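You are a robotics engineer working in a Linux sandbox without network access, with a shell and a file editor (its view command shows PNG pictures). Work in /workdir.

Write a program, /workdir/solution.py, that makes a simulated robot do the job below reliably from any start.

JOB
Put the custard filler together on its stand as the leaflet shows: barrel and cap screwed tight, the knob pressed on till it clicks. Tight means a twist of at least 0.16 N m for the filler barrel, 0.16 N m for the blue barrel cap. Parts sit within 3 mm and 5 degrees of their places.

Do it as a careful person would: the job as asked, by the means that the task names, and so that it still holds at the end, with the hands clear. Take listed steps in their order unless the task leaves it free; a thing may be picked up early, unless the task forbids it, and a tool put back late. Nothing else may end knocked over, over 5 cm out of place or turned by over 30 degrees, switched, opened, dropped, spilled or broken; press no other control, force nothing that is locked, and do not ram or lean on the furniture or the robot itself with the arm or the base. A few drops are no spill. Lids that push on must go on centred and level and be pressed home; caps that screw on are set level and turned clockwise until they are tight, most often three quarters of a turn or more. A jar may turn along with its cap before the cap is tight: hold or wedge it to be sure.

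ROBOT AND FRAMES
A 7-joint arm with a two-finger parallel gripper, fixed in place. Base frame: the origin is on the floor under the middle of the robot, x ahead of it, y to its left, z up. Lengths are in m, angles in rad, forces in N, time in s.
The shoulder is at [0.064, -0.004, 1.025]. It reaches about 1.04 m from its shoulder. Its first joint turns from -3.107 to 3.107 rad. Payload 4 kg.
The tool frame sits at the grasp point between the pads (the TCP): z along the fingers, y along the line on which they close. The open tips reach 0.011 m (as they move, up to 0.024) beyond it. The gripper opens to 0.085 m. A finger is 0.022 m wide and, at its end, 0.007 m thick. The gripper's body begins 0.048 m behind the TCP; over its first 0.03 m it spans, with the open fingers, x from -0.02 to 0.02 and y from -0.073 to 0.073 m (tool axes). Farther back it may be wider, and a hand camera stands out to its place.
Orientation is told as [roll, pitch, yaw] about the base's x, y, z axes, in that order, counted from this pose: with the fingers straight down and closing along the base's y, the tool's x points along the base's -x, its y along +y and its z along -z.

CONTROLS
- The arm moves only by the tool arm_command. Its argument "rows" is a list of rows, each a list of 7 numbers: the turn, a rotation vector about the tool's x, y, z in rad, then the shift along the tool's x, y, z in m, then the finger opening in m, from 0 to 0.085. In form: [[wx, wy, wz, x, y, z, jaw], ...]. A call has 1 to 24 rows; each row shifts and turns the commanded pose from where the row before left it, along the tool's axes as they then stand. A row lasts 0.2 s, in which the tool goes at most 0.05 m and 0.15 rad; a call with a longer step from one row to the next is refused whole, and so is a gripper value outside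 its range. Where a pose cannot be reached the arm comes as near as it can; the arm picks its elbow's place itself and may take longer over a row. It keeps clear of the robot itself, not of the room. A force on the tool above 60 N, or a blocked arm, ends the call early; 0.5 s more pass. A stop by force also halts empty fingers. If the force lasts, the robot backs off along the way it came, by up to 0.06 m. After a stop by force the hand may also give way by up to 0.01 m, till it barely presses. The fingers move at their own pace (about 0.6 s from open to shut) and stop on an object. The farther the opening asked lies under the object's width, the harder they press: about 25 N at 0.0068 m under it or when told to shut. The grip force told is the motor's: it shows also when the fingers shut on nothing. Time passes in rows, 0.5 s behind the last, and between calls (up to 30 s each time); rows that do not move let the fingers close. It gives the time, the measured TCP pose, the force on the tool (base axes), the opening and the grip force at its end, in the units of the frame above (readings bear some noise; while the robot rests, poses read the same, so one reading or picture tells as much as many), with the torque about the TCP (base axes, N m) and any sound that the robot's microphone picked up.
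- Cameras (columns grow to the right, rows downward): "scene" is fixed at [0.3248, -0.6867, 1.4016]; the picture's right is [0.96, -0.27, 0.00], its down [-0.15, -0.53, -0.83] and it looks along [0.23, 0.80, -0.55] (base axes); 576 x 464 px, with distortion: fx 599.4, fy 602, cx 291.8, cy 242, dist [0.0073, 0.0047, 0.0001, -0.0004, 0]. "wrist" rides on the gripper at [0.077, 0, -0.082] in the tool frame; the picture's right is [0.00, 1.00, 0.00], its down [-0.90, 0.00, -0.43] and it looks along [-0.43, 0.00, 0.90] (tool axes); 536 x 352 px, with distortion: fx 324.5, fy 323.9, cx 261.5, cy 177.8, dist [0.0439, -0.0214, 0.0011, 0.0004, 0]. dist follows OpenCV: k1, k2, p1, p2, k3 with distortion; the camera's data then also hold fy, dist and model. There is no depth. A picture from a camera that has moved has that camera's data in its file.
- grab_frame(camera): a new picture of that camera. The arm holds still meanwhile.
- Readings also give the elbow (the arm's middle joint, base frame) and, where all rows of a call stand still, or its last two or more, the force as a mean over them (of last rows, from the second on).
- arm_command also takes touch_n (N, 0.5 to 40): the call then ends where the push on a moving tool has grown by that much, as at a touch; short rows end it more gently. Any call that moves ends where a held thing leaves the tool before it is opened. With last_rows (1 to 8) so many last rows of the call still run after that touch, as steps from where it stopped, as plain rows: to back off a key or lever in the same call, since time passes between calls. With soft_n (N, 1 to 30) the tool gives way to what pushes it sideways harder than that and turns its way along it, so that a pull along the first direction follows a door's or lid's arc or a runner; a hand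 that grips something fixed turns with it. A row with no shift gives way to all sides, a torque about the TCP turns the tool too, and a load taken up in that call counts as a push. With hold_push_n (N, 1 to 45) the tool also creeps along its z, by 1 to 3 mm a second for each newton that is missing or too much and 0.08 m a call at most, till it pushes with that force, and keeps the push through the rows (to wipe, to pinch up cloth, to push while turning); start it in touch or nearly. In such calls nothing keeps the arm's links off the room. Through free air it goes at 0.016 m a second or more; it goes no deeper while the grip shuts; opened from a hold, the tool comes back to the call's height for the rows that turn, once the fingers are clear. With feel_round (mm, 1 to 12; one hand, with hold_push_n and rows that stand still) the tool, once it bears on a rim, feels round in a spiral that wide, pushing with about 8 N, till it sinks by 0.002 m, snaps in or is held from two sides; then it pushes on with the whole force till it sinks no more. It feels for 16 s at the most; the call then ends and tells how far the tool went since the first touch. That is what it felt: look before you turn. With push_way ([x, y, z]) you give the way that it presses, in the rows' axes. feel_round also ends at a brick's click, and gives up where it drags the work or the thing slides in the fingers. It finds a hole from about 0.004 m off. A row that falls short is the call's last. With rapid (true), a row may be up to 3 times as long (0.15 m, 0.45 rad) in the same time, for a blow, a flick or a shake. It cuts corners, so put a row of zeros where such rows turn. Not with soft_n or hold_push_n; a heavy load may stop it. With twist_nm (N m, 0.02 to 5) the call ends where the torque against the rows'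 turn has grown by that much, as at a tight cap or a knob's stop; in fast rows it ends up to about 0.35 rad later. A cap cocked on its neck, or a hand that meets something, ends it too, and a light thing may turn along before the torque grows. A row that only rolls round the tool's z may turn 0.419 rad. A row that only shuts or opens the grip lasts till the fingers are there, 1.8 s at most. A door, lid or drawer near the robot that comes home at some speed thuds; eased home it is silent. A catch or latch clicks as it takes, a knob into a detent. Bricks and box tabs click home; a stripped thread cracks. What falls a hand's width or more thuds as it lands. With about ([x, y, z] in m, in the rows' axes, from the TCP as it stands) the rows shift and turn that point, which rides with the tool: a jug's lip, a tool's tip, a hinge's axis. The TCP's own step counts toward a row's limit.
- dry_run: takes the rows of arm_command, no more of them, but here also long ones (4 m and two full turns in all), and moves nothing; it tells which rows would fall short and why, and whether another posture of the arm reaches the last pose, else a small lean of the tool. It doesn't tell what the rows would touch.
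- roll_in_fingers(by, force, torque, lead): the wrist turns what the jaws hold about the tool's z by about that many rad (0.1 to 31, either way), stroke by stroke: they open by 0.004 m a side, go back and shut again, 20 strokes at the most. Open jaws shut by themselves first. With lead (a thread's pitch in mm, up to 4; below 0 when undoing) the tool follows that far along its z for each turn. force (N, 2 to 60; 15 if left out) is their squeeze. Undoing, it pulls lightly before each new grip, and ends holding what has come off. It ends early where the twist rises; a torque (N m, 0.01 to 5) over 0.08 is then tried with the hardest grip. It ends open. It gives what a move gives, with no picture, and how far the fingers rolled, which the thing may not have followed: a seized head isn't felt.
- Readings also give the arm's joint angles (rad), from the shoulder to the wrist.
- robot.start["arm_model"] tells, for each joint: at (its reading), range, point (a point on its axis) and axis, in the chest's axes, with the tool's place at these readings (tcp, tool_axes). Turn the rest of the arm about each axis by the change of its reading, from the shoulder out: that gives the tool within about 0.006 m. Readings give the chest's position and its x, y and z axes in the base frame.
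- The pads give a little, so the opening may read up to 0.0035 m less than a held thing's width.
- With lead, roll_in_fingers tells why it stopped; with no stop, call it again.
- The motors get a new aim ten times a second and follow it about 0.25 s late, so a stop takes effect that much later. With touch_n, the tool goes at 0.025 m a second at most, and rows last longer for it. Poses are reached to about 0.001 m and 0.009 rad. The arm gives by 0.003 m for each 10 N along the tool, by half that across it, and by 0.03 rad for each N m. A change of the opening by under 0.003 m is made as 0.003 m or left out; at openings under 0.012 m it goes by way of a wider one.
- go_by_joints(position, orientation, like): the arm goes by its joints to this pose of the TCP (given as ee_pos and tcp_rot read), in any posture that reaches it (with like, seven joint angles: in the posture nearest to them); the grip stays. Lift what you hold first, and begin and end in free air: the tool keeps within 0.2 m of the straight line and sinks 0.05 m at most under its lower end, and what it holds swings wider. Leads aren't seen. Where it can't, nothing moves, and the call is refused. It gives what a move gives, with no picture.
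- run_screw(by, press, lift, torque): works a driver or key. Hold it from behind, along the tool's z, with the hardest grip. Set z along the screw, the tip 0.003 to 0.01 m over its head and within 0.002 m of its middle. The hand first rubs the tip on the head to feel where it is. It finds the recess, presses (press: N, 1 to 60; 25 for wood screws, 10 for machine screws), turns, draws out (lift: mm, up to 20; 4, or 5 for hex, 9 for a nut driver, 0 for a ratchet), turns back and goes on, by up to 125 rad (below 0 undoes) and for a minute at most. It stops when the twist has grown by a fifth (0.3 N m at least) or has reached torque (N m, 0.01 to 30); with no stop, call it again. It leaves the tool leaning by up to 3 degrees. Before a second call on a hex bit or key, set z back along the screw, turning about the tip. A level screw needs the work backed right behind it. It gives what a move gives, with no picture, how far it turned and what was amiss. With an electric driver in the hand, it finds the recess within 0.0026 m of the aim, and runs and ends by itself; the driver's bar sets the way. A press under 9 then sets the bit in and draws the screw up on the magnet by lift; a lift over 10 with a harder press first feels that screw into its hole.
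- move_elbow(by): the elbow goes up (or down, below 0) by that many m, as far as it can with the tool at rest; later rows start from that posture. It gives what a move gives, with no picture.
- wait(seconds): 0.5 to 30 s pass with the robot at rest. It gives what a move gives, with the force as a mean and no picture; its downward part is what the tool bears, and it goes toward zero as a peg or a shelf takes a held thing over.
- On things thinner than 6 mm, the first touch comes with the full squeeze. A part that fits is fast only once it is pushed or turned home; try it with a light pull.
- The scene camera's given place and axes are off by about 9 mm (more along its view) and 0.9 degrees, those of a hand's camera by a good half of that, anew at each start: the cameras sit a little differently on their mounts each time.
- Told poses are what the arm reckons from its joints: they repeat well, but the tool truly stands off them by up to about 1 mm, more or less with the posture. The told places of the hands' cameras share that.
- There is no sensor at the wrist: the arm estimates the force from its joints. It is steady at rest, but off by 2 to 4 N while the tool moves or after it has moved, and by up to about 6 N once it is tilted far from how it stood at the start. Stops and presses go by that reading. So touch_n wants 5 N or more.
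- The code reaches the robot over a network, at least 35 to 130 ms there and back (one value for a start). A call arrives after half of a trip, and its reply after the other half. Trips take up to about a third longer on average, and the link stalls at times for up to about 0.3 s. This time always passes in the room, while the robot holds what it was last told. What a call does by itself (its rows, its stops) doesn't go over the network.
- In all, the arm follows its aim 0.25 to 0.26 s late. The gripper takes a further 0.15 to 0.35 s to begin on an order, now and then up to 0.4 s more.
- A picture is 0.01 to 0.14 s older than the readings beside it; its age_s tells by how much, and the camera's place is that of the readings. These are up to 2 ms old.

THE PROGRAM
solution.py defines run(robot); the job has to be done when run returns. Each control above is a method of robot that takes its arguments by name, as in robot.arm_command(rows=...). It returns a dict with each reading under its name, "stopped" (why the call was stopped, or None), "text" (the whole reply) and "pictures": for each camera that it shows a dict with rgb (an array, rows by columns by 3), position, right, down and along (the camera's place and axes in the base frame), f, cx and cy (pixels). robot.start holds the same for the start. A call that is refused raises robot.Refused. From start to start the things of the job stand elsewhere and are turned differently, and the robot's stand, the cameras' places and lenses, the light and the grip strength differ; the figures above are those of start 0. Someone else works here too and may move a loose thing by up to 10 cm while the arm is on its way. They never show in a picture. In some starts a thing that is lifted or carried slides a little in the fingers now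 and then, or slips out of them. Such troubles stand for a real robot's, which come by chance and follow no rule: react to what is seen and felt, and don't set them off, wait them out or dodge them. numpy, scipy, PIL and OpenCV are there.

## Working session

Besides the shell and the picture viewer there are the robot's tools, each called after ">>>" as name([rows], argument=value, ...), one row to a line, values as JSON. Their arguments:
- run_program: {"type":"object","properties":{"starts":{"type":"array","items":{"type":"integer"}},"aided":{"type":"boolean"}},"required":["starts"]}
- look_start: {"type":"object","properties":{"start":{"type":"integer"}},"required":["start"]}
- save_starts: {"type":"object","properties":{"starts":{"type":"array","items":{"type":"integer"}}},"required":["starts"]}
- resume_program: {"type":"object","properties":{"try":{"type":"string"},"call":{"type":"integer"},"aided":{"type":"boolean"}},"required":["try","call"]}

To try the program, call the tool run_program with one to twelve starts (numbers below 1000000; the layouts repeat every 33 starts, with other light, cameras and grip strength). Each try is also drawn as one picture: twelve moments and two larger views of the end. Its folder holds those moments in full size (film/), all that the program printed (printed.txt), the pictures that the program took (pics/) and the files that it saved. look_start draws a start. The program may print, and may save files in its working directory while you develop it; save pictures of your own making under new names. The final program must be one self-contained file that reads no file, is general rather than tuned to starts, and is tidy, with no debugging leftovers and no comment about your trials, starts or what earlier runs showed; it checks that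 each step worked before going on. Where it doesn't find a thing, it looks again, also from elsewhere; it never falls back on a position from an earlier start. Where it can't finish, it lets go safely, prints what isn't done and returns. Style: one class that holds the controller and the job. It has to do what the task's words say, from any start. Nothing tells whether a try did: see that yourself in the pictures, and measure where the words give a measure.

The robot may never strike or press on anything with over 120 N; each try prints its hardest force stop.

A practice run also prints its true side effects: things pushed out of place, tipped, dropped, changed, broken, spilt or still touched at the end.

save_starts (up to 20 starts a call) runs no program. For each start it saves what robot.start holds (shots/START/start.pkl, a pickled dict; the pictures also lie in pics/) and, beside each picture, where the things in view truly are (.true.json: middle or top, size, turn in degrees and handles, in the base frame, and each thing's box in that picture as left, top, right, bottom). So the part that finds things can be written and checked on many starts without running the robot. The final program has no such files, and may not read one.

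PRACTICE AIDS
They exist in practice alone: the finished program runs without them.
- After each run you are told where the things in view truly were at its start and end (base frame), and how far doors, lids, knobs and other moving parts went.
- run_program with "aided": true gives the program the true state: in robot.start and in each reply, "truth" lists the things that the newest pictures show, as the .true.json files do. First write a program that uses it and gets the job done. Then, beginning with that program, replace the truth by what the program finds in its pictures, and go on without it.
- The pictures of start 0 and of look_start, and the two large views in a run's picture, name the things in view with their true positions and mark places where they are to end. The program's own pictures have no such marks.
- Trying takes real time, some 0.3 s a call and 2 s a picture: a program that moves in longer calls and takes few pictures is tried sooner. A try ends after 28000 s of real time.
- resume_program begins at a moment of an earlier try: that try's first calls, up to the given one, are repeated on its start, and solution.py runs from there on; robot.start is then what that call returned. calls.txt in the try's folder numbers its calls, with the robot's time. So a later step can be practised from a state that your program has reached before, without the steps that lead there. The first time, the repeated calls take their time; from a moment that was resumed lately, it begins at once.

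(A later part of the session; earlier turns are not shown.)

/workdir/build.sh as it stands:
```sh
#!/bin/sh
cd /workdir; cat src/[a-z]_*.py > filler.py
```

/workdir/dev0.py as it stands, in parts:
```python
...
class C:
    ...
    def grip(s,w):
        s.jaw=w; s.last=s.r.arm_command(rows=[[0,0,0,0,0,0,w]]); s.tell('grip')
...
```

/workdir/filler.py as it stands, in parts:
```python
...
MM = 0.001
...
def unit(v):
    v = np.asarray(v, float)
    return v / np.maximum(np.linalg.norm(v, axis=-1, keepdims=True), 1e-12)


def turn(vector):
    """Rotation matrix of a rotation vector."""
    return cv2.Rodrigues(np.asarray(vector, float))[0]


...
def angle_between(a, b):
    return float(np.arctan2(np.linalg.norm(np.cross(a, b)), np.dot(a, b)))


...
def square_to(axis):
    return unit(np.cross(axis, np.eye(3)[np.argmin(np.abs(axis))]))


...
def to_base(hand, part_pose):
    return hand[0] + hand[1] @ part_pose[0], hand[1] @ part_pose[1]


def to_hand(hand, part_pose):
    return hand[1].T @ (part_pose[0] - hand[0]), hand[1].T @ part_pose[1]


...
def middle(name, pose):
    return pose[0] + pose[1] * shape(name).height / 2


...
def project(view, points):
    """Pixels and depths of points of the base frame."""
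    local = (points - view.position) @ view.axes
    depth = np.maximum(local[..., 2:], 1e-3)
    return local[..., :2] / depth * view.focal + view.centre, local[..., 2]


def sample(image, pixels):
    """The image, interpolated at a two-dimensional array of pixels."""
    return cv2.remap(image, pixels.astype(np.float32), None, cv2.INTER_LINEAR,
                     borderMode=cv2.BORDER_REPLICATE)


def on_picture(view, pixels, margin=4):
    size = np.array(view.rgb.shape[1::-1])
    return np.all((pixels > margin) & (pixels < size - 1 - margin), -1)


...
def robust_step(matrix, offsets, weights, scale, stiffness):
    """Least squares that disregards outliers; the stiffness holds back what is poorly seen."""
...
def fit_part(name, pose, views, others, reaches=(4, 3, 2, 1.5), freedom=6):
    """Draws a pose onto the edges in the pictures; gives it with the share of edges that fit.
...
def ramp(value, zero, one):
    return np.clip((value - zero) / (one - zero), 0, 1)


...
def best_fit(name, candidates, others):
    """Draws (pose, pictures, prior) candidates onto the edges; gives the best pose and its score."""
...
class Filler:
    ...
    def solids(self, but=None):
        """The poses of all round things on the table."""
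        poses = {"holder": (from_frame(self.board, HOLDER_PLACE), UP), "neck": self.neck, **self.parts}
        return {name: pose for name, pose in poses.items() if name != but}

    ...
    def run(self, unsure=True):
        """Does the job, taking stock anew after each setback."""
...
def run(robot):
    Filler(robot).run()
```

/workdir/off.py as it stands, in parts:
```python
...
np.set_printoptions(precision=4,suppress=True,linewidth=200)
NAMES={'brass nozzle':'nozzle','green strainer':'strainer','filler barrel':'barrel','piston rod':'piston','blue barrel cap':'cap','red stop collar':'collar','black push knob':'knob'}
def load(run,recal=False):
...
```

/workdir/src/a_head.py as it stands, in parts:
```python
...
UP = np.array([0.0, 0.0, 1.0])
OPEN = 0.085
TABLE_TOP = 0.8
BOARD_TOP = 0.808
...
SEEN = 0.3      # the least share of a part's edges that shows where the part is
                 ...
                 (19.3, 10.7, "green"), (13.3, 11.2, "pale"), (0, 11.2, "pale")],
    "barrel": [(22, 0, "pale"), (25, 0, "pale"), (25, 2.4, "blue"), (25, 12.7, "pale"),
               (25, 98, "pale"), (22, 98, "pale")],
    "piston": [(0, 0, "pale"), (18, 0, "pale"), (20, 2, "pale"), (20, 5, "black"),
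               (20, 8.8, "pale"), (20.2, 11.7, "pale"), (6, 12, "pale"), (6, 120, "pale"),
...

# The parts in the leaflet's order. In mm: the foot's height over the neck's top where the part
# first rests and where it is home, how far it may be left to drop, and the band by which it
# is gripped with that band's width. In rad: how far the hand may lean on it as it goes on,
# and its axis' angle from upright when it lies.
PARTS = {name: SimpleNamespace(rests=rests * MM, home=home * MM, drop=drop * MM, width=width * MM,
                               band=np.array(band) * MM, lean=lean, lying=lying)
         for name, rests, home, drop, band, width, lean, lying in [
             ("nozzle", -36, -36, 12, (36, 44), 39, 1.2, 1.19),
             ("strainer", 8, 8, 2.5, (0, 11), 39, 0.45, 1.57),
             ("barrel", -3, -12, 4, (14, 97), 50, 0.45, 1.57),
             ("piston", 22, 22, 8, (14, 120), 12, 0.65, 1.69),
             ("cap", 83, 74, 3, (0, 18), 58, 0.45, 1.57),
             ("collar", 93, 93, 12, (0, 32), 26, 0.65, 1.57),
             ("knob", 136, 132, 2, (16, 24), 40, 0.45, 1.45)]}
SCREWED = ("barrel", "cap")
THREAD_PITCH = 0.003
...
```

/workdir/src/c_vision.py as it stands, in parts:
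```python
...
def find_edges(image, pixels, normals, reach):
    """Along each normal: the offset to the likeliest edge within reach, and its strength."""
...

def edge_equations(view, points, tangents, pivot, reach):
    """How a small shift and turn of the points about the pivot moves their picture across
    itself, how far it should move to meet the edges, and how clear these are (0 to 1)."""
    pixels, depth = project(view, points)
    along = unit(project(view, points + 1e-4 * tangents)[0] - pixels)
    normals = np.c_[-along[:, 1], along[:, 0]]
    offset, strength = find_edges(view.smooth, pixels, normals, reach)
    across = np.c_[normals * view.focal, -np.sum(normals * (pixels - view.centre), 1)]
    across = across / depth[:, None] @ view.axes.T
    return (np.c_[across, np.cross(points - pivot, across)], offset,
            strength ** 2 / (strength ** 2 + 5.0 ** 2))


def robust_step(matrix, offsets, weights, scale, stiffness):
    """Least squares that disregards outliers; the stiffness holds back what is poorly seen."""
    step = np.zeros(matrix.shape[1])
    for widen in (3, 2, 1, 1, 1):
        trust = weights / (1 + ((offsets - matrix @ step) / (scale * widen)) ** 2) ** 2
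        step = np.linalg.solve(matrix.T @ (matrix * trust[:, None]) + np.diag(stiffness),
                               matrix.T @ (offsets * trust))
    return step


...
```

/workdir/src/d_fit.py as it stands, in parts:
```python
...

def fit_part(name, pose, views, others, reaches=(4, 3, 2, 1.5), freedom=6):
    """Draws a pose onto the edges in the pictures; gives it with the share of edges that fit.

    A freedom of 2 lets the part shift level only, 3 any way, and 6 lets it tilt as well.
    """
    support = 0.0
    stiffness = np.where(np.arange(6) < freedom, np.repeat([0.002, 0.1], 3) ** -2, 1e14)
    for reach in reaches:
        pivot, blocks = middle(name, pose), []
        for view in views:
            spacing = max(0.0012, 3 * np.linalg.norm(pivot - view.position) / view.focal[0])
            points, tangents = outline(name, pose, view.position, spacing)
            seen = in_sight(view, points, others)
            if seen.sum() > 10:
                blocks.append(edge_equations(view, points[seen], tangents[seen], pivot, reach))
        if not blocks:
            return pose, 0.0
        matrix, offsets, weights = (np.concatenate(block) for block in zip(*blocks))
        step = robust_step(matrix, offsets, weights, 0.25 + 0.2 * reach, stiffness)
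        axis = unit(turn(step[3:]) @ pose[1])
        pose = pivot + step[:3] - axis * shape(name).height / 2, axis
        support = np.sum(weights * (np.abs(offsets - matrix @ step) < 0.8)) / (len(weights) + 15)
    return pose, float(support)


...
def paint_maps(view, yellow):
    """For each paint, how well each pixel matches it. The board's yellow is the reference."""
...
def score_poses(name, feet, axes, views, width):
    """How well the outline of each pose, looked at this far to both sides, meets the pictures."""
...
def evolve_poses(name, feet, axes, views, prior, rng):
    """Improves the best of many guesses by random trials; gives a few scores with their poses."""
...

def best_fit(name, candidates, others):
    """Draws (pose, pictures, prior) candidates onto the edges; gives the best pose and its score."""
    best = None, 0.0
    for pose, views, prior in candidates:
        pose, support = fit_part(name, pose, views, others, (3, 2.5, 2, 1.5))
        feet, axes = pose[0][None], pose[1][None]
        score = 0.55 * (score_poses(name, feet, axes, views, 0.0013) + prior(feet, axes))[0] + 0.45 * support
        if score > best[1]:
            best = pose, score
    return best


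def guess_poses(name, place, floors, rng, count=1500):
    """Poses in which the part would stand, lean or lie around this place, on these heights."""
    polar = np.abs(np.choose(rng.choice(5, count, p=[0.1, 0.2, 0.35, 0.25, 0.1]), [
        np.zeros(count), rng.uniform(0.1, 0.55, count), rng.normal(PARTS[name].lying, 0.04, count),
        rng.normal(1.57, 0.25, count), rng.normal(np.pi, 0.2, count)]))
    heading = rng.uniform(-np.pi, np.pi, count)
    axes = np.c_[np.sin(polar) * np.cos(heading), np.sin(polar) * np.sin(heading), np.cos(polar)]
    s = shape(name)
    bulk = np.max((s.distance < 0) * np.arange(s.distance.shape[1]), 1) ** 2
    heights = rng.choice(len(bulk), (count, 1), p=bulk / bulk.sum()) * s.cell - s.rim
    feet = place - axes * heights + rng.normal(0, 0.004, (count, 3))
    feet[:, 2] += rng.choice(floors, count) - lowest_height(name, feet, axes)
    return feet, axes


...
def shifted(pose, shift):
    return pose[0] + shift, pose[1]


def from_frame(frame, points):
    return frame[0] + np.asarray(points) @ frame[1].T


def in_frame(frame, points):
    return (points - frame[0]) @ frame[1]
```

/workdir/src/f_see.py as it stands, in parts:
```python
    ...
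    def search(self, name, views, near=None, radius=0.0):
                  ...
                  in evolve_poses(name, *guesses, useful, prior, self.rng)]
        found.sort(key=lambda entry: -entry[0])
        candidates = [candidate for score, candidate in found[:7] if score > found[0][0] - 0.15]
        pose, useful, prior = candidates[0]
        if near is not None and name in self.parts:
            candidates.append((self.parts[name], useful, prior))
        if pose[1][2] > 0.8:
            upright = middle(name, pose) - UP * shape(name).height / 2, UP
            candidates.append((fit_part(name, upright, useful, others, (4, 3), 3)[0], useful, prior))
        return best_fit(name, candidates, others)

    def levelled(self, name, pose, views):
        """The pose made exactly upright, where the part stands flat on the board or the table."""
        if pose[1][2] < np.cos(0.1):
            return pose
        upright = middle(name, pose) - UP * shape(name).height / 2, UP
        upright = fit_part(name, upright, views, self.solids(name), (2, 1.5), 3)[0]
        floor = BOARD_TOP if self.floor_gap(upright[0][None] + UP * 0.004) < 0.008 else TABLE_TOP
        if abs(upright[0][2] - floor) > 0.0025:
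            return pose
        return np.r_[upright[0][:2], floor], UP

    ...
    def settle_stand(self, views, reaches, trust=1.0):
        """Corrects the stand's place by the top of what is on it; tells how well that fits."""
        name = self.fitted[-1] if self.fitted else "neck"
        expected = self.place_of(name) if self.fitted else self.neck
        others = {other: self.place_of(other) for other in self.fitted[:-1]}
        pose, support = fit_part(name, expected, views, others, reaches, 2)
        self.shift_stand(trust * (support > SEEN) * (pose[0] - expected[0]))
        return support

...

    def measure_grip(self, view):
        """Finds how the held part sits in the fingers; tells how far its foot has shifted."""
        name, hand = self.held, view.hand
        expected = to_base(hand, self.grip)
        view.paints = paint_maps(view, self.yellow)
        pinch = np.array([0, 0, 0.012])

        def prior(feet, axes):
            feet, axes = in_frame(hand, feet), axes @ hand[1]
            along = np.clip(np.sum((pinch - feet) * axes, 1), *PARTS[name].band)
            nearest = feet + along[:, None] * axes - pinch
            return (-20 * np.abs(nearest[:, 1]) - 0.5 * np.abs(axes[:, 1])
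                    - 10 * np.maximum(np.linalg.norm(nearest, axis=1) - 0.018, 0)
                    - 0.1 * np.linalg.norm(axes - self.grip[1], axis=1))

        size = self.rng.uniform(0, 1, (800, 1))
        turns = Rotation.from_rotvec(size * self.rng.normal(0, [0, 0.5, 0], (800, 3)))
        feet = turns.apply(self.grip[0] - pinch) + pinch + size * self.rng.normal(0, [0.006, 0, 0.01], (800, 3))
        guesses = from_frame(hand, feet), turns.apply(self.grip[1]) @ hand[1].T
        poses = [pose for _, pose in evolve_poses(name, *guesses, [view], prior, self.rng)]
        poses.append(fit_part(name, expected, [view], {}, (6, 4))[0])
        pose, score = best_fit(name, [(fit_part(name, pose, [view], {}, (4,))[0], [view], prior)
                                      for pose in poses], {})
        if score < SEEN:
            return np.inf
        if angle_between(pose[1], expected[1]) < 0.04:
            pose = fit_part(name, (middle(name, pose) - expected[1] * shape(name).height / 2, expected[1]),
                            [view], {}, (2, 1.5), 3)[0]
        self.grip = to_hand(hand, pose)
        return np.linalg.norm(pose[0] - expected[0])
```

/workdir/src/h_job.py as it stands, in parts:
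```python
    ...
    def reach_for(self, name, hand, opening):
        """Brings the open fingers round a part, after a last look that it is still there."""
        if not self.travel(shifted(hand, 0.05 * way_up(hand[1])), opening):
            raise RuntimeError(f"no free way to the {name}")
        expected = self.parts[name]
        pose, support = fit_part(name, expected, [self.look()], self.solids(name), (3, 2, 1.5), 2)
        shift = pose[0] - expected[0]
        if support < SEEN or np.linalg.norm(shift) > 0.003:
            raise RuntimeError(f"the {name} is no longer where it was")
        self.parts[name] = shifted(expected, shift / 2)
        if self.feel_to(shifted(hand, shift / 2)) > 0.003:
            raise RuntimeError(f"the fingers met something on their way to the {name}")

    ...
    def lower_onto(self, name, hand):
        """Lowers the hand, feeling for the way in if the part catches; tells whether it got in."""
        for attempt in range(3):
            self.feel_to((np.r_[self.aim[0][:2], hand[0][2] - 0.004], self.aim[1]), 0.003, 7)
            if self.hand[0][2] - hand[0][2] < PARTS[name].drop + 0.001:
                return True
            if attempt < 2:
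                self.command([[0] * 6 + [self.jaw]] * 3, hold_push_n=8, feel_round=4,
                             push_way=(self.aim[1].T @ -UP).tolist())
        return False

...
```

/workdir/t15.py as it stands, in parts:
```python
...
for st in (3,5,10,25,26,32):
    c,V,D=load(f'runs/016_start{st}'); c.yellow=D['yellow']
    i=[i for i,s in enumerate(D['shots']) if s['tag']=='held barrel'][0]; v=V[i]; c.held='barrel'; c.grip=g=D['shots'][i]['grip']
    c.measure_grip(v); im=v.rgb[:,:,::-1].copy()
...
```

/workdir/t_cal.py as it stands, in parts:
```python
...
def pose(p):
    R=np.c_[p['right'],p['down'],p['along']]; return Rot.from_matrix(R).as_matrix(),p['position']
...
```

View /workdir/v/a.png

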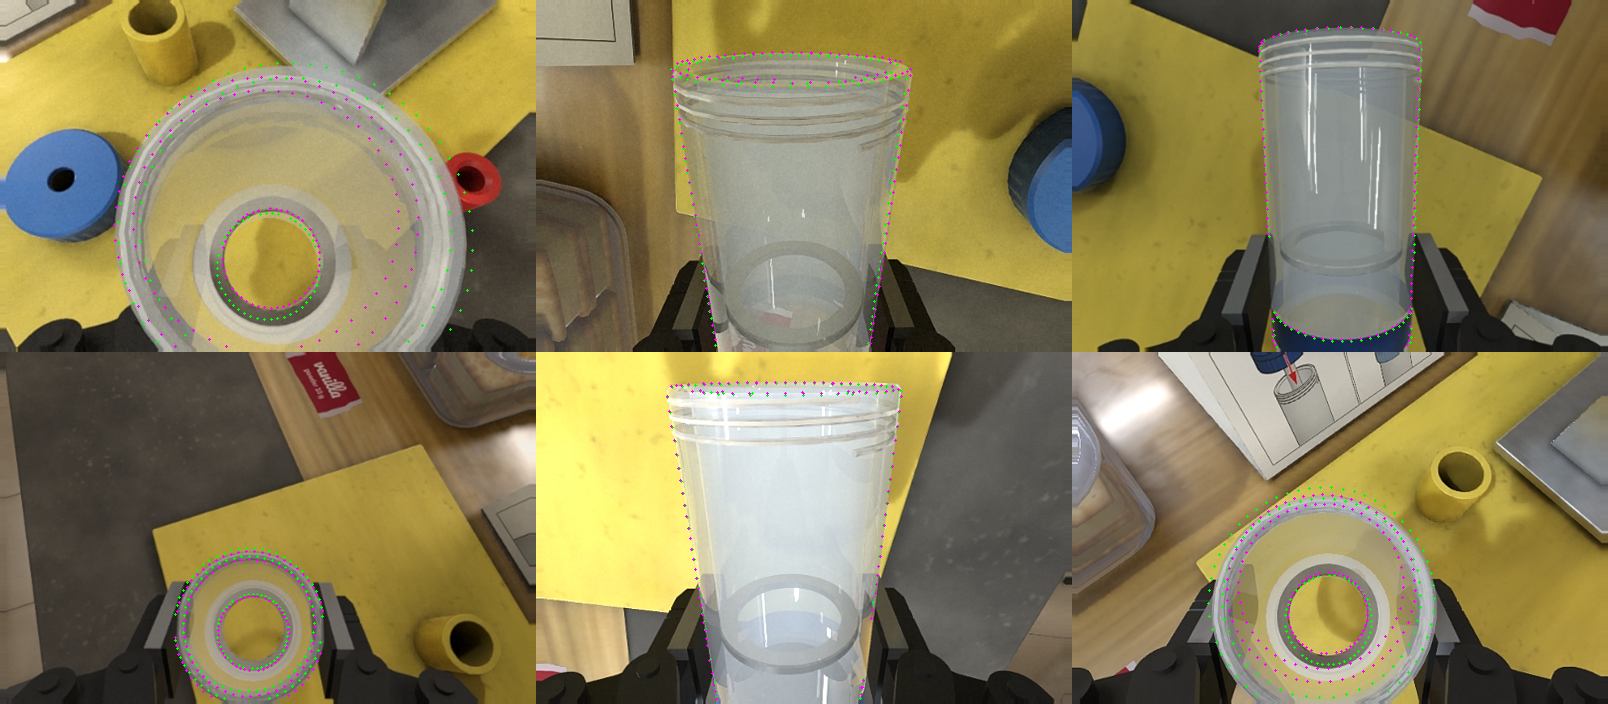

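```bash
cd /workdir; cat > t16.py <<'EOF'
from off import *
# edge energy of circles (r,z) about the barrel's axis, over in-hand views
acc=0;cnt=0; R=np.arange(14,28,0.1)*MM; Z=np.arange(-3,102,0.25)*MM; ims=[]
for st in (3,5,10,25,26,32,22,14,15,11):
    c,V,D=load(f'runs/016_start{st}')
    I=[i for i,s in enumerate(D['shots']) if s['tag']=='held barrel']
    for i in I[:1]+I[-1:]:
        v=V[i]; pose=to_base(v.hand,D['shots'][i]['grip'])
        t=[t for t in v.truth if t['name']=='filler barrel']
        if not t or np.linalg.norm(middle('barrel',pose)-t[0]['centre'])>0.002: continue
        g=np.linalg.norm(np.stack([cv2.Sobel(v.smooth,cv2.CV_32F,1,0),cv2.Sobel(v.smooth,cv2.CV_32F,0,1)],-1).reshape(352,536,6),axis=-1); g=(g/(g+40)).astype(np.float32)
        x=square_to(pose[1]); y=np.cross(pose[1],x); E=0;N=0
        for a in np.linspace(0,2*np.pi,90,False):
            P=pose[0]+R[None,:,None]*(np.cos(a)*x+np.sin(a)*y)+Z[:,None,None]*pose[1]; px=project(v,P)[0]; ok=on_picture(v,px)
            E=E+sample(g,px)*ok; N=N+ok
        acc=acc+E; cnt=cnt+N
A=acc/np.maximum(cnt,1); A=(A-A.min())/(A.max()-A.min())
im=cv2.applyColorMap((cv2.resize(A.T,None,fx=4,fy=3)[::-1]*255).astype(np.uint8),cv2.COLORMAP_INFERNO)
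for z in range(0,101,10): cv2.line(im,(int((z+3)*16),0),(int((z+3)*16),12),(255,255,255)); cv2.putText(im,str(z),(int((z+3)*16),24),0,.4,(255,255,255))
for r in range(14,28,2): cv2.line(im,(0,420-(r-14)*30),(12,420-(r-14)*30),(255,255,255)); cv2.putText(im,str(r),(14,420-(r-14)*30),0,.4,(255,255,255))
cv2.imwrite('v/a.png',im)
EOF
OMP_NUM_THREADS=1 python t16.py
```

```text
(no output)
```

View /workdir/v/a.png

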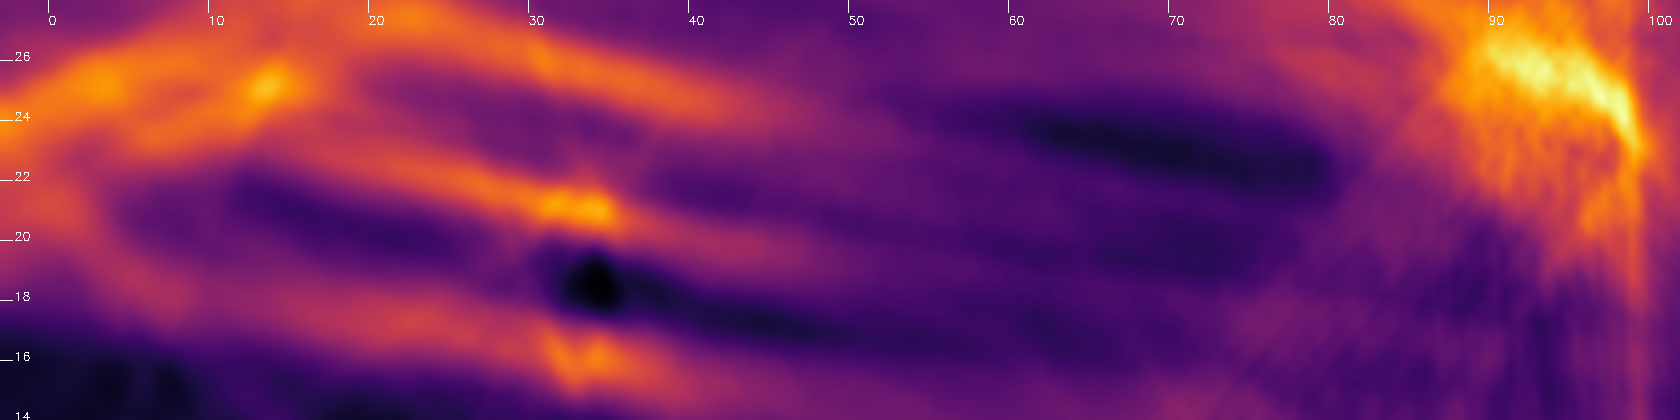

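```bash
cd /workdir; python - <<'EOF'
p='src/a_head.py'; s=open(p).read()
old=s[s.index('    "barrel": [('):s.index('    "piston": [(')]
s=s.replace(old,'''    "barrel": [(21.3, 0, "pale"), (25, 0, "pale"), (25, 2.6, "blue"), (25, 13, "pale"),
               (25, 97.3, "pale"), (23, 98, "pale"), (21, 96.2, "pale"), (21, 34, "pale"),
               (16, 34, "pale"), (16, 31, "pale"), (21, 31, "pale")],
''')
open(p,'w').write(s)
p='src/c_vision.py'; s=open(p).read()
old=s[s.index("def edge_equations"):s.index("def robust_step")]
new='''def edge_equations(view, points, tangents, pivot, reach):
    """How a small shift and turn of the points about the pivot moves their picture across
    itself, how far it should move to meet the edges, and how clear these are (0 to 1).
    Close to the camera, several pixels count as one."""
    pixels, depth = project(view, points)
    zoom = np.maximum(0.125 / depth, 1)[:, None]
    along = unit(project(view, points + 1e-4 * tangents)[0] - pixels)
    normals = np.c_[-along[:, 1], along[:, 0]]
    offset, strength = find_edges(view.smooth, pixels, normals * zoom, reach)
    across = np.c_[normals * view.focal, -np.sum(normals * (pixels - view.centre), 1)]
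    across = across / (zoom * depth[:, None]) @ view.axes.T
    return (np.c_[across, np.cross(points - pivot, across)], offset,
            strength ** 2 / (strength ** 2 + 5.0 ** 2))


'''
s=s.replace(old,new); open(p,'w').write(s)
p='src/f_see.py'; s=open(p).read()
old=s[s.index("            return (-20 * np.abs(nearest"):s.index("        size = self.rng.uniform(0, 1, (800")]
new='''            slid = (np.linalg.norm(feet + along[:, None] * (axes - self.grip[1]) - self.grip[0], axis=1)
                    + 0.04 * np.linalg.norm(axes - self.grip[1], axis=1))
            return (-20 * np.abs(nearest[:, 1]) - 0.5 * np.abs(axes[:, 1]) - 2 * slid
                    - 10 * np.maximum(np.linalg.norm(nearest, axis=1) - 0.018, 0)
                    - 0.15 * ramp(slid, 0.002, 0.005))

'''
s=s.replace(old,new)
old=s[s.index("        poses.append(fit_part(name, expected, [view], {}, (6, 4))"):s.index("        if score < SEEN:\n            return np.inf")]
new='''        poses = [fit_part(name, pose, [view], {}, (6, 4))[0] for pose in poses + [expected]]
        pose, score = best_fit(name, [(pose, [view], prior) for pose in poses + [expected]], {})
'''
s=s.replace(old,new); open(p,'w').write(s)
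EOF
./build.sh; cat > t17.py <<'EOF'
from off import *
from multiprocessing import Pool
cv2.setNumThreads(1)
INV={v:k for k,v in NAMES.items()}
def job(run):
    c,V,D=load(run); c.yellow=D['yellow']; out=[]; rng=np.random.default_rng(1); last=None
    for i,s in enumerate(D['shots']):
        if not s['tag'].startswith('held'): last=None; continue
        n=s['tag'][5:]; v=V[i]
        if last==n: continue
        last=n
        t=[t for t in v.truth if t['name']==INV[n]]
        if not t: continue
        t=t[0]; c.held=n; r=[]
        def err(): p=to_base(v.hand,c.grip); a=np.degrees(angle_between(p[1],UP)); return np.linalg.norm(middle(n,p)-t['centre'])*1000,(min(a,180-a) if n=='collar' else a)-(min(t['tilt'],180-t['tilt']) if n=='collar' else t['tilt'])
        c.grip=s['grip']; r+=err(); c.measure_grip(v); r+=err(); good=c.grip; sup=fit_part(n,to_base(v.hand,good),[v],{},(1.5,))[1]
        for k in range(2):
            R=turn([0,rng.normal()*0.12,0]); pin=np.array([0,0,.012]); c.grip=(R@(good[0]-pin)+pin+rng.normal(size=3)*[.003,0,.005],R@good[1]); c.measure_grip(v); r+=[np.linalg.norm(c.grip[0]-good[0])*1000]
        out.append((n,run[14:],i,np.degrees(np.arctan2(good[1][0],-good[1][2])),sup,*r))
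    return out
runs=[r for r in sorted(glob.glob(sys.argv[1])) if r!='runs/016_start7']
with Pool(2) as p: O=sum(p.map(job,runs),[])
for n in PARTS:
    A=np.array([o[4:] for o in O if o[0]==n]); print(n,len(A),'sup %.2f..%.2f'%(A[:,0].min(),np.median(A[:,0])),'before',np.abs(A[:,1:3]).mean(0).round(1),'after',np.abs(A[:,3:5]).mean(0).round(1))
for o in O:
    if o[7]>2.5 or abs(o[8])>3.5 or max(o[9:])>2.5: print(o[:3],'lean %.0f sup %.2f before %.1f,%.0f after %.1f,%.0f jolt %.1f %.1f'%o[3:])
EOF
OMP_NUM_THREADS=1 python t17.py 'runs/016_*'
```

```text
nozzle 11 sup 0.58..0.71 before [0.7 0.8] after [1.3 0.8]
strainer 11 sup 0.65..0.76 before [0.8 0.4] after [1.2 0.4]
barrel 23 sup 0.49..0.61 before [1.  0.6] after [1.3 0.6]
piston 15 sup 0.58..0.75 before [0.9 0.3] after [1.2 0.6]
cap 10 sup 0.57..0.67 before [1.  0.4] after [1.3 0.4]
collar 15 sup 0.57..0.68 before [0.8 0.6] after [1.5 0.5]
knob 10 sup 0.49..0.53 before [1.  0.6] after [1.7 1.1]
('nozzle', '10', 14) lean -0 sup 0.64 before 0.6,-1 after 1.3,-1 jolt 0.6 11.4
('barrel', '10', 33) lean 45 sup 0.63 before 1.2,-1 after 3.1,-1 jolt 0.4 0.8
('barrel', '10', 40) lean 0 sup 0.59 before 0.4,0 after 1.1,0 jolt 3.9 7.5
('piston', '10', 50) lean 65 sup 0.75 before 0.9,0 after 1.1,0 jolt 9.5 1.4
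('barrel', '11', 47) lean 0 sup 0.49 before 0.6,0 after 0.9,0 jolt 0.3 4.7
('cap', '11', 79) lean 0 sup 0.60 before 1.0,0 after 1.9,0 jolt 2.7 2.4
('collar', '11', 122) lean 0 sup 0.60 before 0.7,-1 after 2.8,-1 jolt 0.6 0.1
('knob', '11', 142) lean -0 sup 0.54 before 0.6,0 after 4.3,0 jolt 0.1 2.1
('collar', '14', 83) lean -47 sup 0.68 before 1.1,-2 after 5.3,1 jolt 0.1 0.4
('nozzle', '15', 16) lean 8 sup 0.72 before 0.8,-2 after 1.6,-2 jolt 2.2 13.2
('barrel', '15', 51) lean 8 sup 0.51 before 0.9,0 after 0.8,0 jolt 2.2 8.9
('piston', '15', 61) lean 16 sup 0.61 before 0.8,0 after 1.9,0 jolt 5.2 2.4
('collar', '15', 78) lean -35 sup 0.70 before 0.8,0 after 1.0,0 jolt 3.8 0.1
('nozzle', '22', 14) lean -0 sup 0.66 before 0.5,-1 after 1.2,-1 jolt 2.9 1.0
('barrel', '22', 28) lean 45 sup 0.58 before 1.1,-1 after 2.7,-1 jolt 0.2 0.1
('barrel', '22', 33) lean 0 sup 0.52 before 0.7,0 after 0.8,0 jolt 0.3 3.9
('piston', '22', 44) lean 0 sup 0.79 before 0.6,0 after 0.8,0 jolt 3.6 0.6
('barrel', '25', 30) lean 45 sup 0.55 before 1.5,-1 after 2.8,-1 jolt 0.6 0.3
('barrel', '25', 35) lean -0 sup 0.61 before 0.7,0 after 0.8,0 jolt 5.7 5.5
('piston', '25', 46) lean 105 sup 0.64 before 1.8,-0 after 0.6,-0 jolt 11.2 4.9
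('cap', '25', 63) lean 8 sup 0.67 before 1.0,-1 after 1.2,-1 jolt 3.4 0.3
('barrel', '26', 56) lean -0 sup 0.67 before 0.9,0 after 0.4,0 jolt 2.7 2.2
('piston', '26', 66) lean 8 sup 0.75 before 0.7,0 after 0.4,0 jolt 2.5 1.9
('collar', '26', 83) lean 55 sup 0.69 before 1.6,0 after 0.8,0 jolt 1.8 7.1
('barrel', '3', 32) lean 45 sup 0.66 before 1.1,-1 after 0.7,-1 jolt 0.6 3.3
('barrel', '3', 38) lean -0 sup 0.59 before 1.8,0 after 1.1,0 jolt 5.2 3.7
('piston', '3', 48) lean 0 sup 0.68 before 1.3,0 after 0.9,0 jolt 2.7 1.8
('knob', '3', 72) lean -0 sup 0.58 before 1.1,0 after 3.2,0 jolt 0.1 0.5
('nozzle', '32', 21) lean 0 sup 0.71 before 0.8,-1 after 0.8,-1 jolt 7.9 5.5
('barrel', '32', 41) lean -0 sup 0.66 before 0.8,0 after 0.7,0 jolt 3.6 1.3
('piston', '32', 56) lean -50 sup 0.58 before 0.9,0 after 5.6,5 jolt 0.4 0.3
('barrel', '5', 31) lean 90 sup 0.80 before 1.0,1 after 1.0,1 jolt 0.2 2.9
('barrel', '5', 36) lean 55 sup 0.66 before 0.6,0 after 2.0,0 jolt 0.4 5.1
('barrel', '5', 61) lean 0 sup 0.66 before 0.6,0 after 0.9,0 jolt 3.7 6.5
```

```bash
cd /workdir; python - <<'EOF'
p='src/d_fit.py'; s=open(p).read()
old=s[s.index("def fit_part"):s.index("    for reach in reaches:\n        pivot")]
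new='''def fit_part(name, pose, views, others, reaches, ways=None):
    """Draws a pose onto the edges in the pictures; gives it with the share of edges that fit.

    With ways, the part only shifts along these directions, and does not tilt.
    """
    support = 0.0
    free = np.eye(6) if ways is None else np.hstack([ways, np.zeros_like(ways)])
    stiffness = np.repeat([0.002, 0.1], 3)[:len(free)] ** -2
'''
s=s.replace(old,new)
s=s.replace("step = robust_step(matrix, offsets, weights, 0.25 + 0.2 * reach, stiffness)","step = robust_step(matrix @ free.T, offsets, weights, 0.25 + 0.2 * reach, stiffness) @ free")
open(p,'w').write(s)
p='src/a_head.py'; s=open(p).read()
s=s.replace("OPEN = 0.085\n","LEVEL, ANY_WAY = np.eye(3)[:2], np.eye(3)\nOPEN = 0.085\n")
old=s[s.index("# The parts in the leaflet's order"):s.index("SCREWED =")]
new='''# The parts in the leaflet's order. In mm: the foot's height over the neck's top where the part
# first rests and where it is home, how far it may be left to drop, how much higher it must stop
# to count as caught on a rim, and the band by which it is gripped with that band's width. In
# rad: how far the hand may lean on it as it goes on, and its angle from upright when it lies.
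PARTS = {name: SimpleNamespace(rests=rests * MM, home=home * MM, drop=drop * MM, caught=caught * MM,
                               band=np.array(band) * MM, width=width * MM, lean=lean, lying=lying)
         for name, rests, home, drop, caught, band, width, lean, lying in [
             ("nozzle", -36, -36, 12, 14, (36, 44), 39, 1.2, 1.19),
             ("strainer", 8, 8, 2.5, 3.8, (0, 11), 39, 0.45, 1.57),
             ("barrel", -3, -12, 4, 7, (14, 97), 50, 0.45, 1.57),
             ("piston", 22, 22, 8, 14, (14, 120), 12, 0.65, 1.69),
             ("cap", 83, 74, 3, 7, (0, 18), 58, 0.45, 1.57),
             ("collar", 93, 93, 12, 14, (0, 32), 26, 0.65, 1.57),
             ("knob", 136, 132, 2, 5, (16, 24), 40, 0.45, 1.45)]}
'''
s=s.replace(old,new); open(p,'w').write(s)
p='src/f_see.py'; s=open(p).read()
s=s.replace("useful, others, (4, 3), 3)","useful, others, (4, 3), ANY_WAY)").replace("self.solids(name), (2, 1.5), 3)","self.solids(name), (2, 1.5), ANY_WAY)").replace("others, reaches, 2)","others, reaches, LEVEL)")
old=s[s.index("    def measure_grip"):]
new='''    def measure_grip(self, view):
        """Sees how the held part sits in the fingers; tells how far its foot has shifted.

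        One picture shows depth poorly, so the part counts as unmoved unless it clearly has slid.
        """
        name, hand = self.held, view.hand
        expected = to_base(hand, self.grip)
        view.paints = paint_maps(view, self.yellow)
        pinch = np.array([0, 0, 0.012])

        def prior(feet, axes):
            feet, axes = in_frame(hand, feet), axes @ hand[1]
            along = np.clip(np.sum((pinch - feet) * axes, 1), *PARTS[name].band)[:, None]
            nearest, tipped = feet + along * axes - pinch, axes - self.grip[1]
            slid = np.linalg.norm(feet + along * tipped - self.grip[0], axis=1)
            return (-20 * np.abs(nearest[:, 1]) - 0.5 * np.abs(axes[:, 1])
                    - 10 * np.maximum(np.linalg.norm(nearest, axis=1) - 0.018, 0)
                    - 2 * slid - 0.1 * np.linalg.norm(tipped, axis=1))

        size = self.rng.uniform(0, 1, (800, 1))
        turns = Rotation.from_rotvec(size * self.rng.normal(0, [0, 0.5, 0], (800, 3)))
        feet = turns.apply(self.grip[0] - pinch) + pinch + size * self.rng.normal(0, [0.006, 0, 0.01], (800, 3))
        guesses = from_frame(hand, feet), turns.apply(self.grip[1]) @ hand[1].T
        poses = [pose for _, pose in evolve_poses(name, *guesses, [view], prior, self.rng)]
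        pose, score = best_fit(name, [(fit_part(name, pose, [view], {}, (6, 4))[0], [view], prior)
                                      for pose in poses + [expected]], {})
        kept, support = fit_part(name, expected, [view], {}, (4, 3, 2, 1.5), hand[1].T[:2])
        shift = kept[0] - expected[0]
        self.dbg = (np.linalg.norm(shift), support, score_fit(name, kept, support, [view], prior), score)
        if np.linalg.norm(shift) < 0.002 and score_fit(name, kept, support, [view], prior) > score - 0.1:
            pose = shifted(expected, shift / 2)
        elif score < SEEN:
            return np.inf
        self.grip = to_hand(hand, pose)
        return np.linalg.norm(pose[0] - expected[0])

'''
s=s.replace(old,new); open(p,'w').write(s)
p='src/d_fit.py'; s=open(p).read()
old=s[s.index("def best_fit"):s.index("def guess_poses")]
new='''def score_fit(name, pose, support, views, prior):
    """One score for a pose, of how its paints and its edges fit and how likely it is."""
    feet, axes = pose[0][None], pose[1][None]
    return 0.55 * (score_poses(name, feet, axes, views, 0.0013) + prior(feet, axes))[0] + 0.45 * support


def best_fit(name, candidates, others):
    """Draws (pose, pictures, prior) candidates onto the edges; gives the best pose and its score."""
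    best = None, 0.0
    for pose, views, prior in candidates:
        pose, support = fit_part(name, pose, views, others, (3, 2.5, 2, 1.5))
        score = score_fit(name, pose, support, views, prior)
        if score > best[1]:
            best = pose, score
    return best


'''
s=s.replace(old,new); open(p,'w').write(s)
p='src/h_job.py'; s=open(p).read()
s=s.replace("self.solids(name), (3, 2, 1.5), 2)","self.solids(name), (3, 2, 1.5), LEVEL)")
s=s.replace("hand[0][2] - 0.004], self.aim[1]), 0.003, 7)","hand[0][2] - 0.007], self.aim[1]), 0.003, 7)").replace("< PARTS[name].drop + 0.001:","< PARTS[name].caught:")
open(p,'w').write(s)
s=open('t17.py').read()
s=s.replace("r+=err(); good=c.grip; sup=fit_part(n,to_base(v.hand,good),[v],{},(1.5,))[1]","r+=err(); good=c.grip; sup=c.dbg[3]-c.dbg[2]; sh=c.dbg[0]*1000; sc=c.dbg[2]")
s=s.replace("r+=[np.linalg.norm(c.grip[0]-good[0])*1000]","d=(c.grip[0]-good[0]); a=d@good[1]; r+=[np.linalg.norm(d-a*good[1])*1000,abs(a)*1000]")
s=s.replace("sup,*r))","sup,*r,sh,sc))").replace("'sup %.2f..%.2f'%(A[:,0].min(),np.median(A[:,0]))","'gain max %.2f med %.2f shift max %.1f score min %.2f'%(A[:,0].max(),np.median(A[:,0]),A[:,-2].max(),A[:,-1].min())")
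s=s.replace("max(o[9:])>2.5: print(o[:3],'lean %.0f sup %.2f before %.1f,%.0f after %.1f,%.0f jolt %.1f %.1f'%o[3:])","max(o[9],o[11])>3 or max(o[10],o[12])>5: print(o[:3],'lean %.0f gain %.2f before %.1f,%.0f after %.1f,%.0f jolt %.1f/%.1f %.1f/%.1f'%o[3:13])")
open('t17.py','w').write(s)
EOF
./build.sh; OMP_NUM_THREADS=1 python t17.py 'runs/016_*'
```

```text
nozzle 11 gain max 0.06 med 0.03 shift max 0.7 score min 0.56 before [0.7 0.8] after [0.7 0.8]
strainer 11 gain max 0.09 med 0.06 shift max 1.1 score min 0.72 before [0.8 0.4] after [0.8 0.4]
barrel 23 gain max 0.18 med 0.05 shift max 1.4 score min 0.49 before [1.  0.6] after [1.  0.4]
piston 15 gain max 0.08 med 0.01 shift max 1.2 score min 0.37 before [0.9 0.3] after [0.9 0.3]
cap 10 gain max 0.17 med 0.09 shift max 1.7 score min 0.57 before [1.  0.4] after [0.7 0.4]
collar 15 gain max 0.23 med 0.05 shift max 1.5 score min 0.59 before [0.8 0.6] after [1.2 0.5]
knob 10 gain max 0.07 med 0.03 shift max 1.1 score min 0.56 before [1.  0.6] after [0.9 0.6]
('nozzle', '10', 14) lean -0 gain 0.01 before 0.6,-1 after 0.7,-1 jolt 4.0/6.6 0.3/0.4
('barrel', '10', 40) lean 0 gain 0.05 before 0.4,0 after 0.6,0 jolt 2.1/3.6 3.2/6.8
('piston', '10', 50) lean 65 gain 0.01 before 0.9,0 after 0.6,0 jolt 10.0/1.7 0.9/1.3
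('barrel', '11', 47) lean 0 gain 0.02 before 0.6,0 after 0.7,0 jolt 0.2/1.3 0.9/5.0
('piston', '11', 72) lean 0 gain 0.02 before 0.6,0 after 0.6,0 jolt 3.2/3.1 2.8/5.6
('collar', '14', 83) lean -47 gain 0.23 before 1.1,-2 after 5.4,1 jolt 0.1/0.0 0.1/0.0
('collar', '14', 88) lean 135 gain 0.06 before 0.4,-0 after 0.2,-0 jolt 4.4/1.4 1.7/0.1
('nozzle', '15', 16) lean 8 gain 0.06 before 0.8,-2 after 0.9,-2 jolt 3.6/6.9 14.2/6.7
('barrel', '22', 33) lean 0 gain 0.05 before 0.7,0 after 0.7,0 jolt 4.0/8.0 0.0/3.9
('collar', '3', 65) lean 0 gain 0.09 before 2.7,-2 after 2.5,-2 jolt 0.9/0.2 0.9/0.2
('collar', '32', 78) lean 0 gain -0.00 before 0.4,0 after 0.3,0 jolt 0.1/0.3 5.1/10.3
```

```bash
cd /workdir; ls; cat build.sh; wc -l src/*.py; cat src/a_head.py
```

```text
__pycache__
build.sh
dev.py
dev0.py
dev_solution.py
filler.py
off.py
pics
runs
shots
solution.py
src
start0
t1.py
t10.py
t11.py
t12.py
t13.py
t14.py
t15.py
t16.py
t17.py
t2.py
t3.py
t4.py
t5.py
t6.py
t7.py
t8.py
t9.py
t_b.py
t_cal.py
t_f.py
t_h.py
v
#!/bin/sh
cd /workdir; cat src/[a-z]_*.py > filler.py
   85 src/a_head.py
  221 src/b_geom.py
  152 src/c_vision.py
  346 src/d_fit.py
  209 src/e_ctl.py
  274 src/f_see.py
  115 src/g_plan.py
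  301 src/h_job.py
 1703 total
"""Puts the custard filler together on its stand.

Every part is a solid of revolution. The hand camera is calibrated at the start; parts are
then found by fitting their outlines to several pictures, stood upright where they lie or
lean, and stacked on the stand's axis in the leaflet's order. Each step is checked by sight
and feel before the next one begins.

A pose of the hand is (position, rotation matrix); a pose of a part is (foot, axis).
"""
import itertools
from functools import lru_cache
from types import SimpleNamespace

import cv2
import numpy as np
from scipy.optimize import least_squares
from scipy.spatial.transform import Rotation

MM = 0.001
UP = np.array([0.0, 0.0, 1.0])
LEVEL, ANY_WAY = np.eye(3)[:2], np.eye(3)
OPEN = 0.085
TABLE_TOP = 0.8
BOARD_TOP = 0.808
NECK_TOP = 0.886
CAMERA_PLACE = np.array([0.077, 0.0, -0.082])
CAMERA_SIGHT = np.array([-0.43, 0.0, 0.903])
FOUND = 0.5     # the least score of a part that is searched for
SEEN = 0.3      # the least share of a part's edges that shows where the part is

# Half sections in mm from the foot up: (radius, height, paint of the face that begins there).
SECTIONS = {
    "nozzle": [(0, 0, "brass"), (5, 0, "brass"), (11.5, 20, "brass"), (11.5, 36, "brass"),
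               (19.5, 36, "brass"), (19.5, 44, "brass"), (11.5, 44, "brass"),
               (11.5, 49.3, "brass"), (8.2, 49.5, "brass"), (8.2, 45, "brass"), (0, 45, "brass")],
    "strainer": [(0, 8, "green"), (12.5, 8, "green"), (12.5, 0, "green"), (19.3, 0, "green"),
                 (19.3, 10.7, "green"), (13.3, 11.2, "pale"), (0, 11.2, "pale")],
    "barrel": [(21.3, 0, "pale"), (25, 0, "pale"), (25, 2.6, "blue"), (25, 13, "pale"),
               (25, 97.3, "pale"), (23, 98, "pale"), (21, 96.2, "pale"), (21, 34, "pale"),
               (16, 34, "pale"), (16, 31, "pale"), (21, 31, "pale")],
    "piston": [(0, 0, "pale"), (18, 0, "pale"), (20, 2, "pale"), (20, 5, "black"),
               (20, 8.8, "pale"), (20.2, 11.7, "pale"), (6, 12, "pale"), (6, 120, "pale"),
               (4.4, 122, "pale"), (0, 122, "pale")],
    "cap": [(6.4, 15, "blue"), (25.5, 15, "blue"), (25.5, 0, "blue"), (28.7, 0, "blue"),
            (28.9, 18.4, "blue"), (6.4, 19.2, "blue")],
    "collar": [(6.4, 2, "red"), (8.5, 0, "red"), (12.9, 0, "red"), (12.9, 32, "red"),
               (8.5, 32, "red"), (6.4, 30, "red")],
    "knob": [(0, 12, "black"), (6.3, 12, "black"), (6.3, 0, "black"), (16.8, 0, "black"),
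             (16.8, 12, "black"), (19.9, 16, "black"), (19.9, 24, "black"), (15.4, 30.8, "black"),
             (0, 30.8, "black")],
    "neck": [(12.3, 0, "pale"), (20.2, 0, "pale"), (20.2, 10.7, "pale"), (19, 12, "pale"),
             (13.8, 12, "pale"), (12.4, 10.3, "pale")],
    "holder": [(12.5, 0, "none"), (16.5, 0, "none"), (16.5, 39, "none"), (12.5, 39, "none")],
}
PAINTS = ["none", "brass", "green", "blue", "red", "black", "pale"]

# The parts in the leaflet's order. In mm: the foot's height over the neck's top where the part
# first rests and where it is home, how far it may be left to drop, how much higher it must stop
# to count as caught on a rim, and the band by which it is gripped with that band's width. In
# rad: how far the hand may lean on it as it goes on, and its angle from upright when it lies.
PARTS = {name: SimpleNamespace(rests=rests * MM, home=home * MM, drop=drop * MM, caught=caught * MM,
                               band=np.array(band) * MM, width=width * MM, lean=lean, lying=lying)
         for name, rests, home, drop, caught, band, width, lean, lying in [
             ("nozzle", -36, -36, 12, 14, (36, 44), 39, 1.2, 1.19),
             ("strainer", 8, 8, 2.5, 3.8, (0, 11), 39, 0.45, 1.57),
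             ("barrel", -3, -12, 4, 7, (14, 97), 50, 0.45, 1.57),
             ("piston", 22, 22, 8, 14, (14, 120), 12, 0.65, 1.69),
             ("cap", 83, 74, 3, 7, (0, 18), 58, 0.45, 1.57),
             ("collar", 93, 93, 12, 14, (0, 32), 26, 0.65, 1.57),
             ("knob", 136, 132, 2, 5, (16, 24), 40, 0.45, 1.45)]}
SCREWED = ("barrel", "cap")
THREAD_PITCH = 0.003
TIGHT_NM = 0.16
MOST_SETBACKS = 12

# Boxes, by low and high corner, in the frame of the stand (x away from the robot, z from the
# floor) and of the board, on which the leaflet and the nozzle's holder stand.
STAND_BOXES = [((-0.055, -0.075, 0.8), (0.055, 0.075, 0.814)),
               ((-0.035, -0.05, 0.8), (0.035, 0.05, 0.874))]
BOARD_BOX = ((-0.12, -0.28, 0.7), (0.12, 0.28, BOARD_TOP))
BACK_CLUTTER = ((0.15, -1.0, 0.8), (1.0, 1.0, 0.89))
LEAFLET_FOOT, LEAFLET_LEAN, LEAFLET_HALF_WIDTH, LEAFLET_TOP = 0.137, 0.46, 0.212, 1.067
HOLDER_PLACE = np.array([0.05, 0.13, BOARD_TOP])
```

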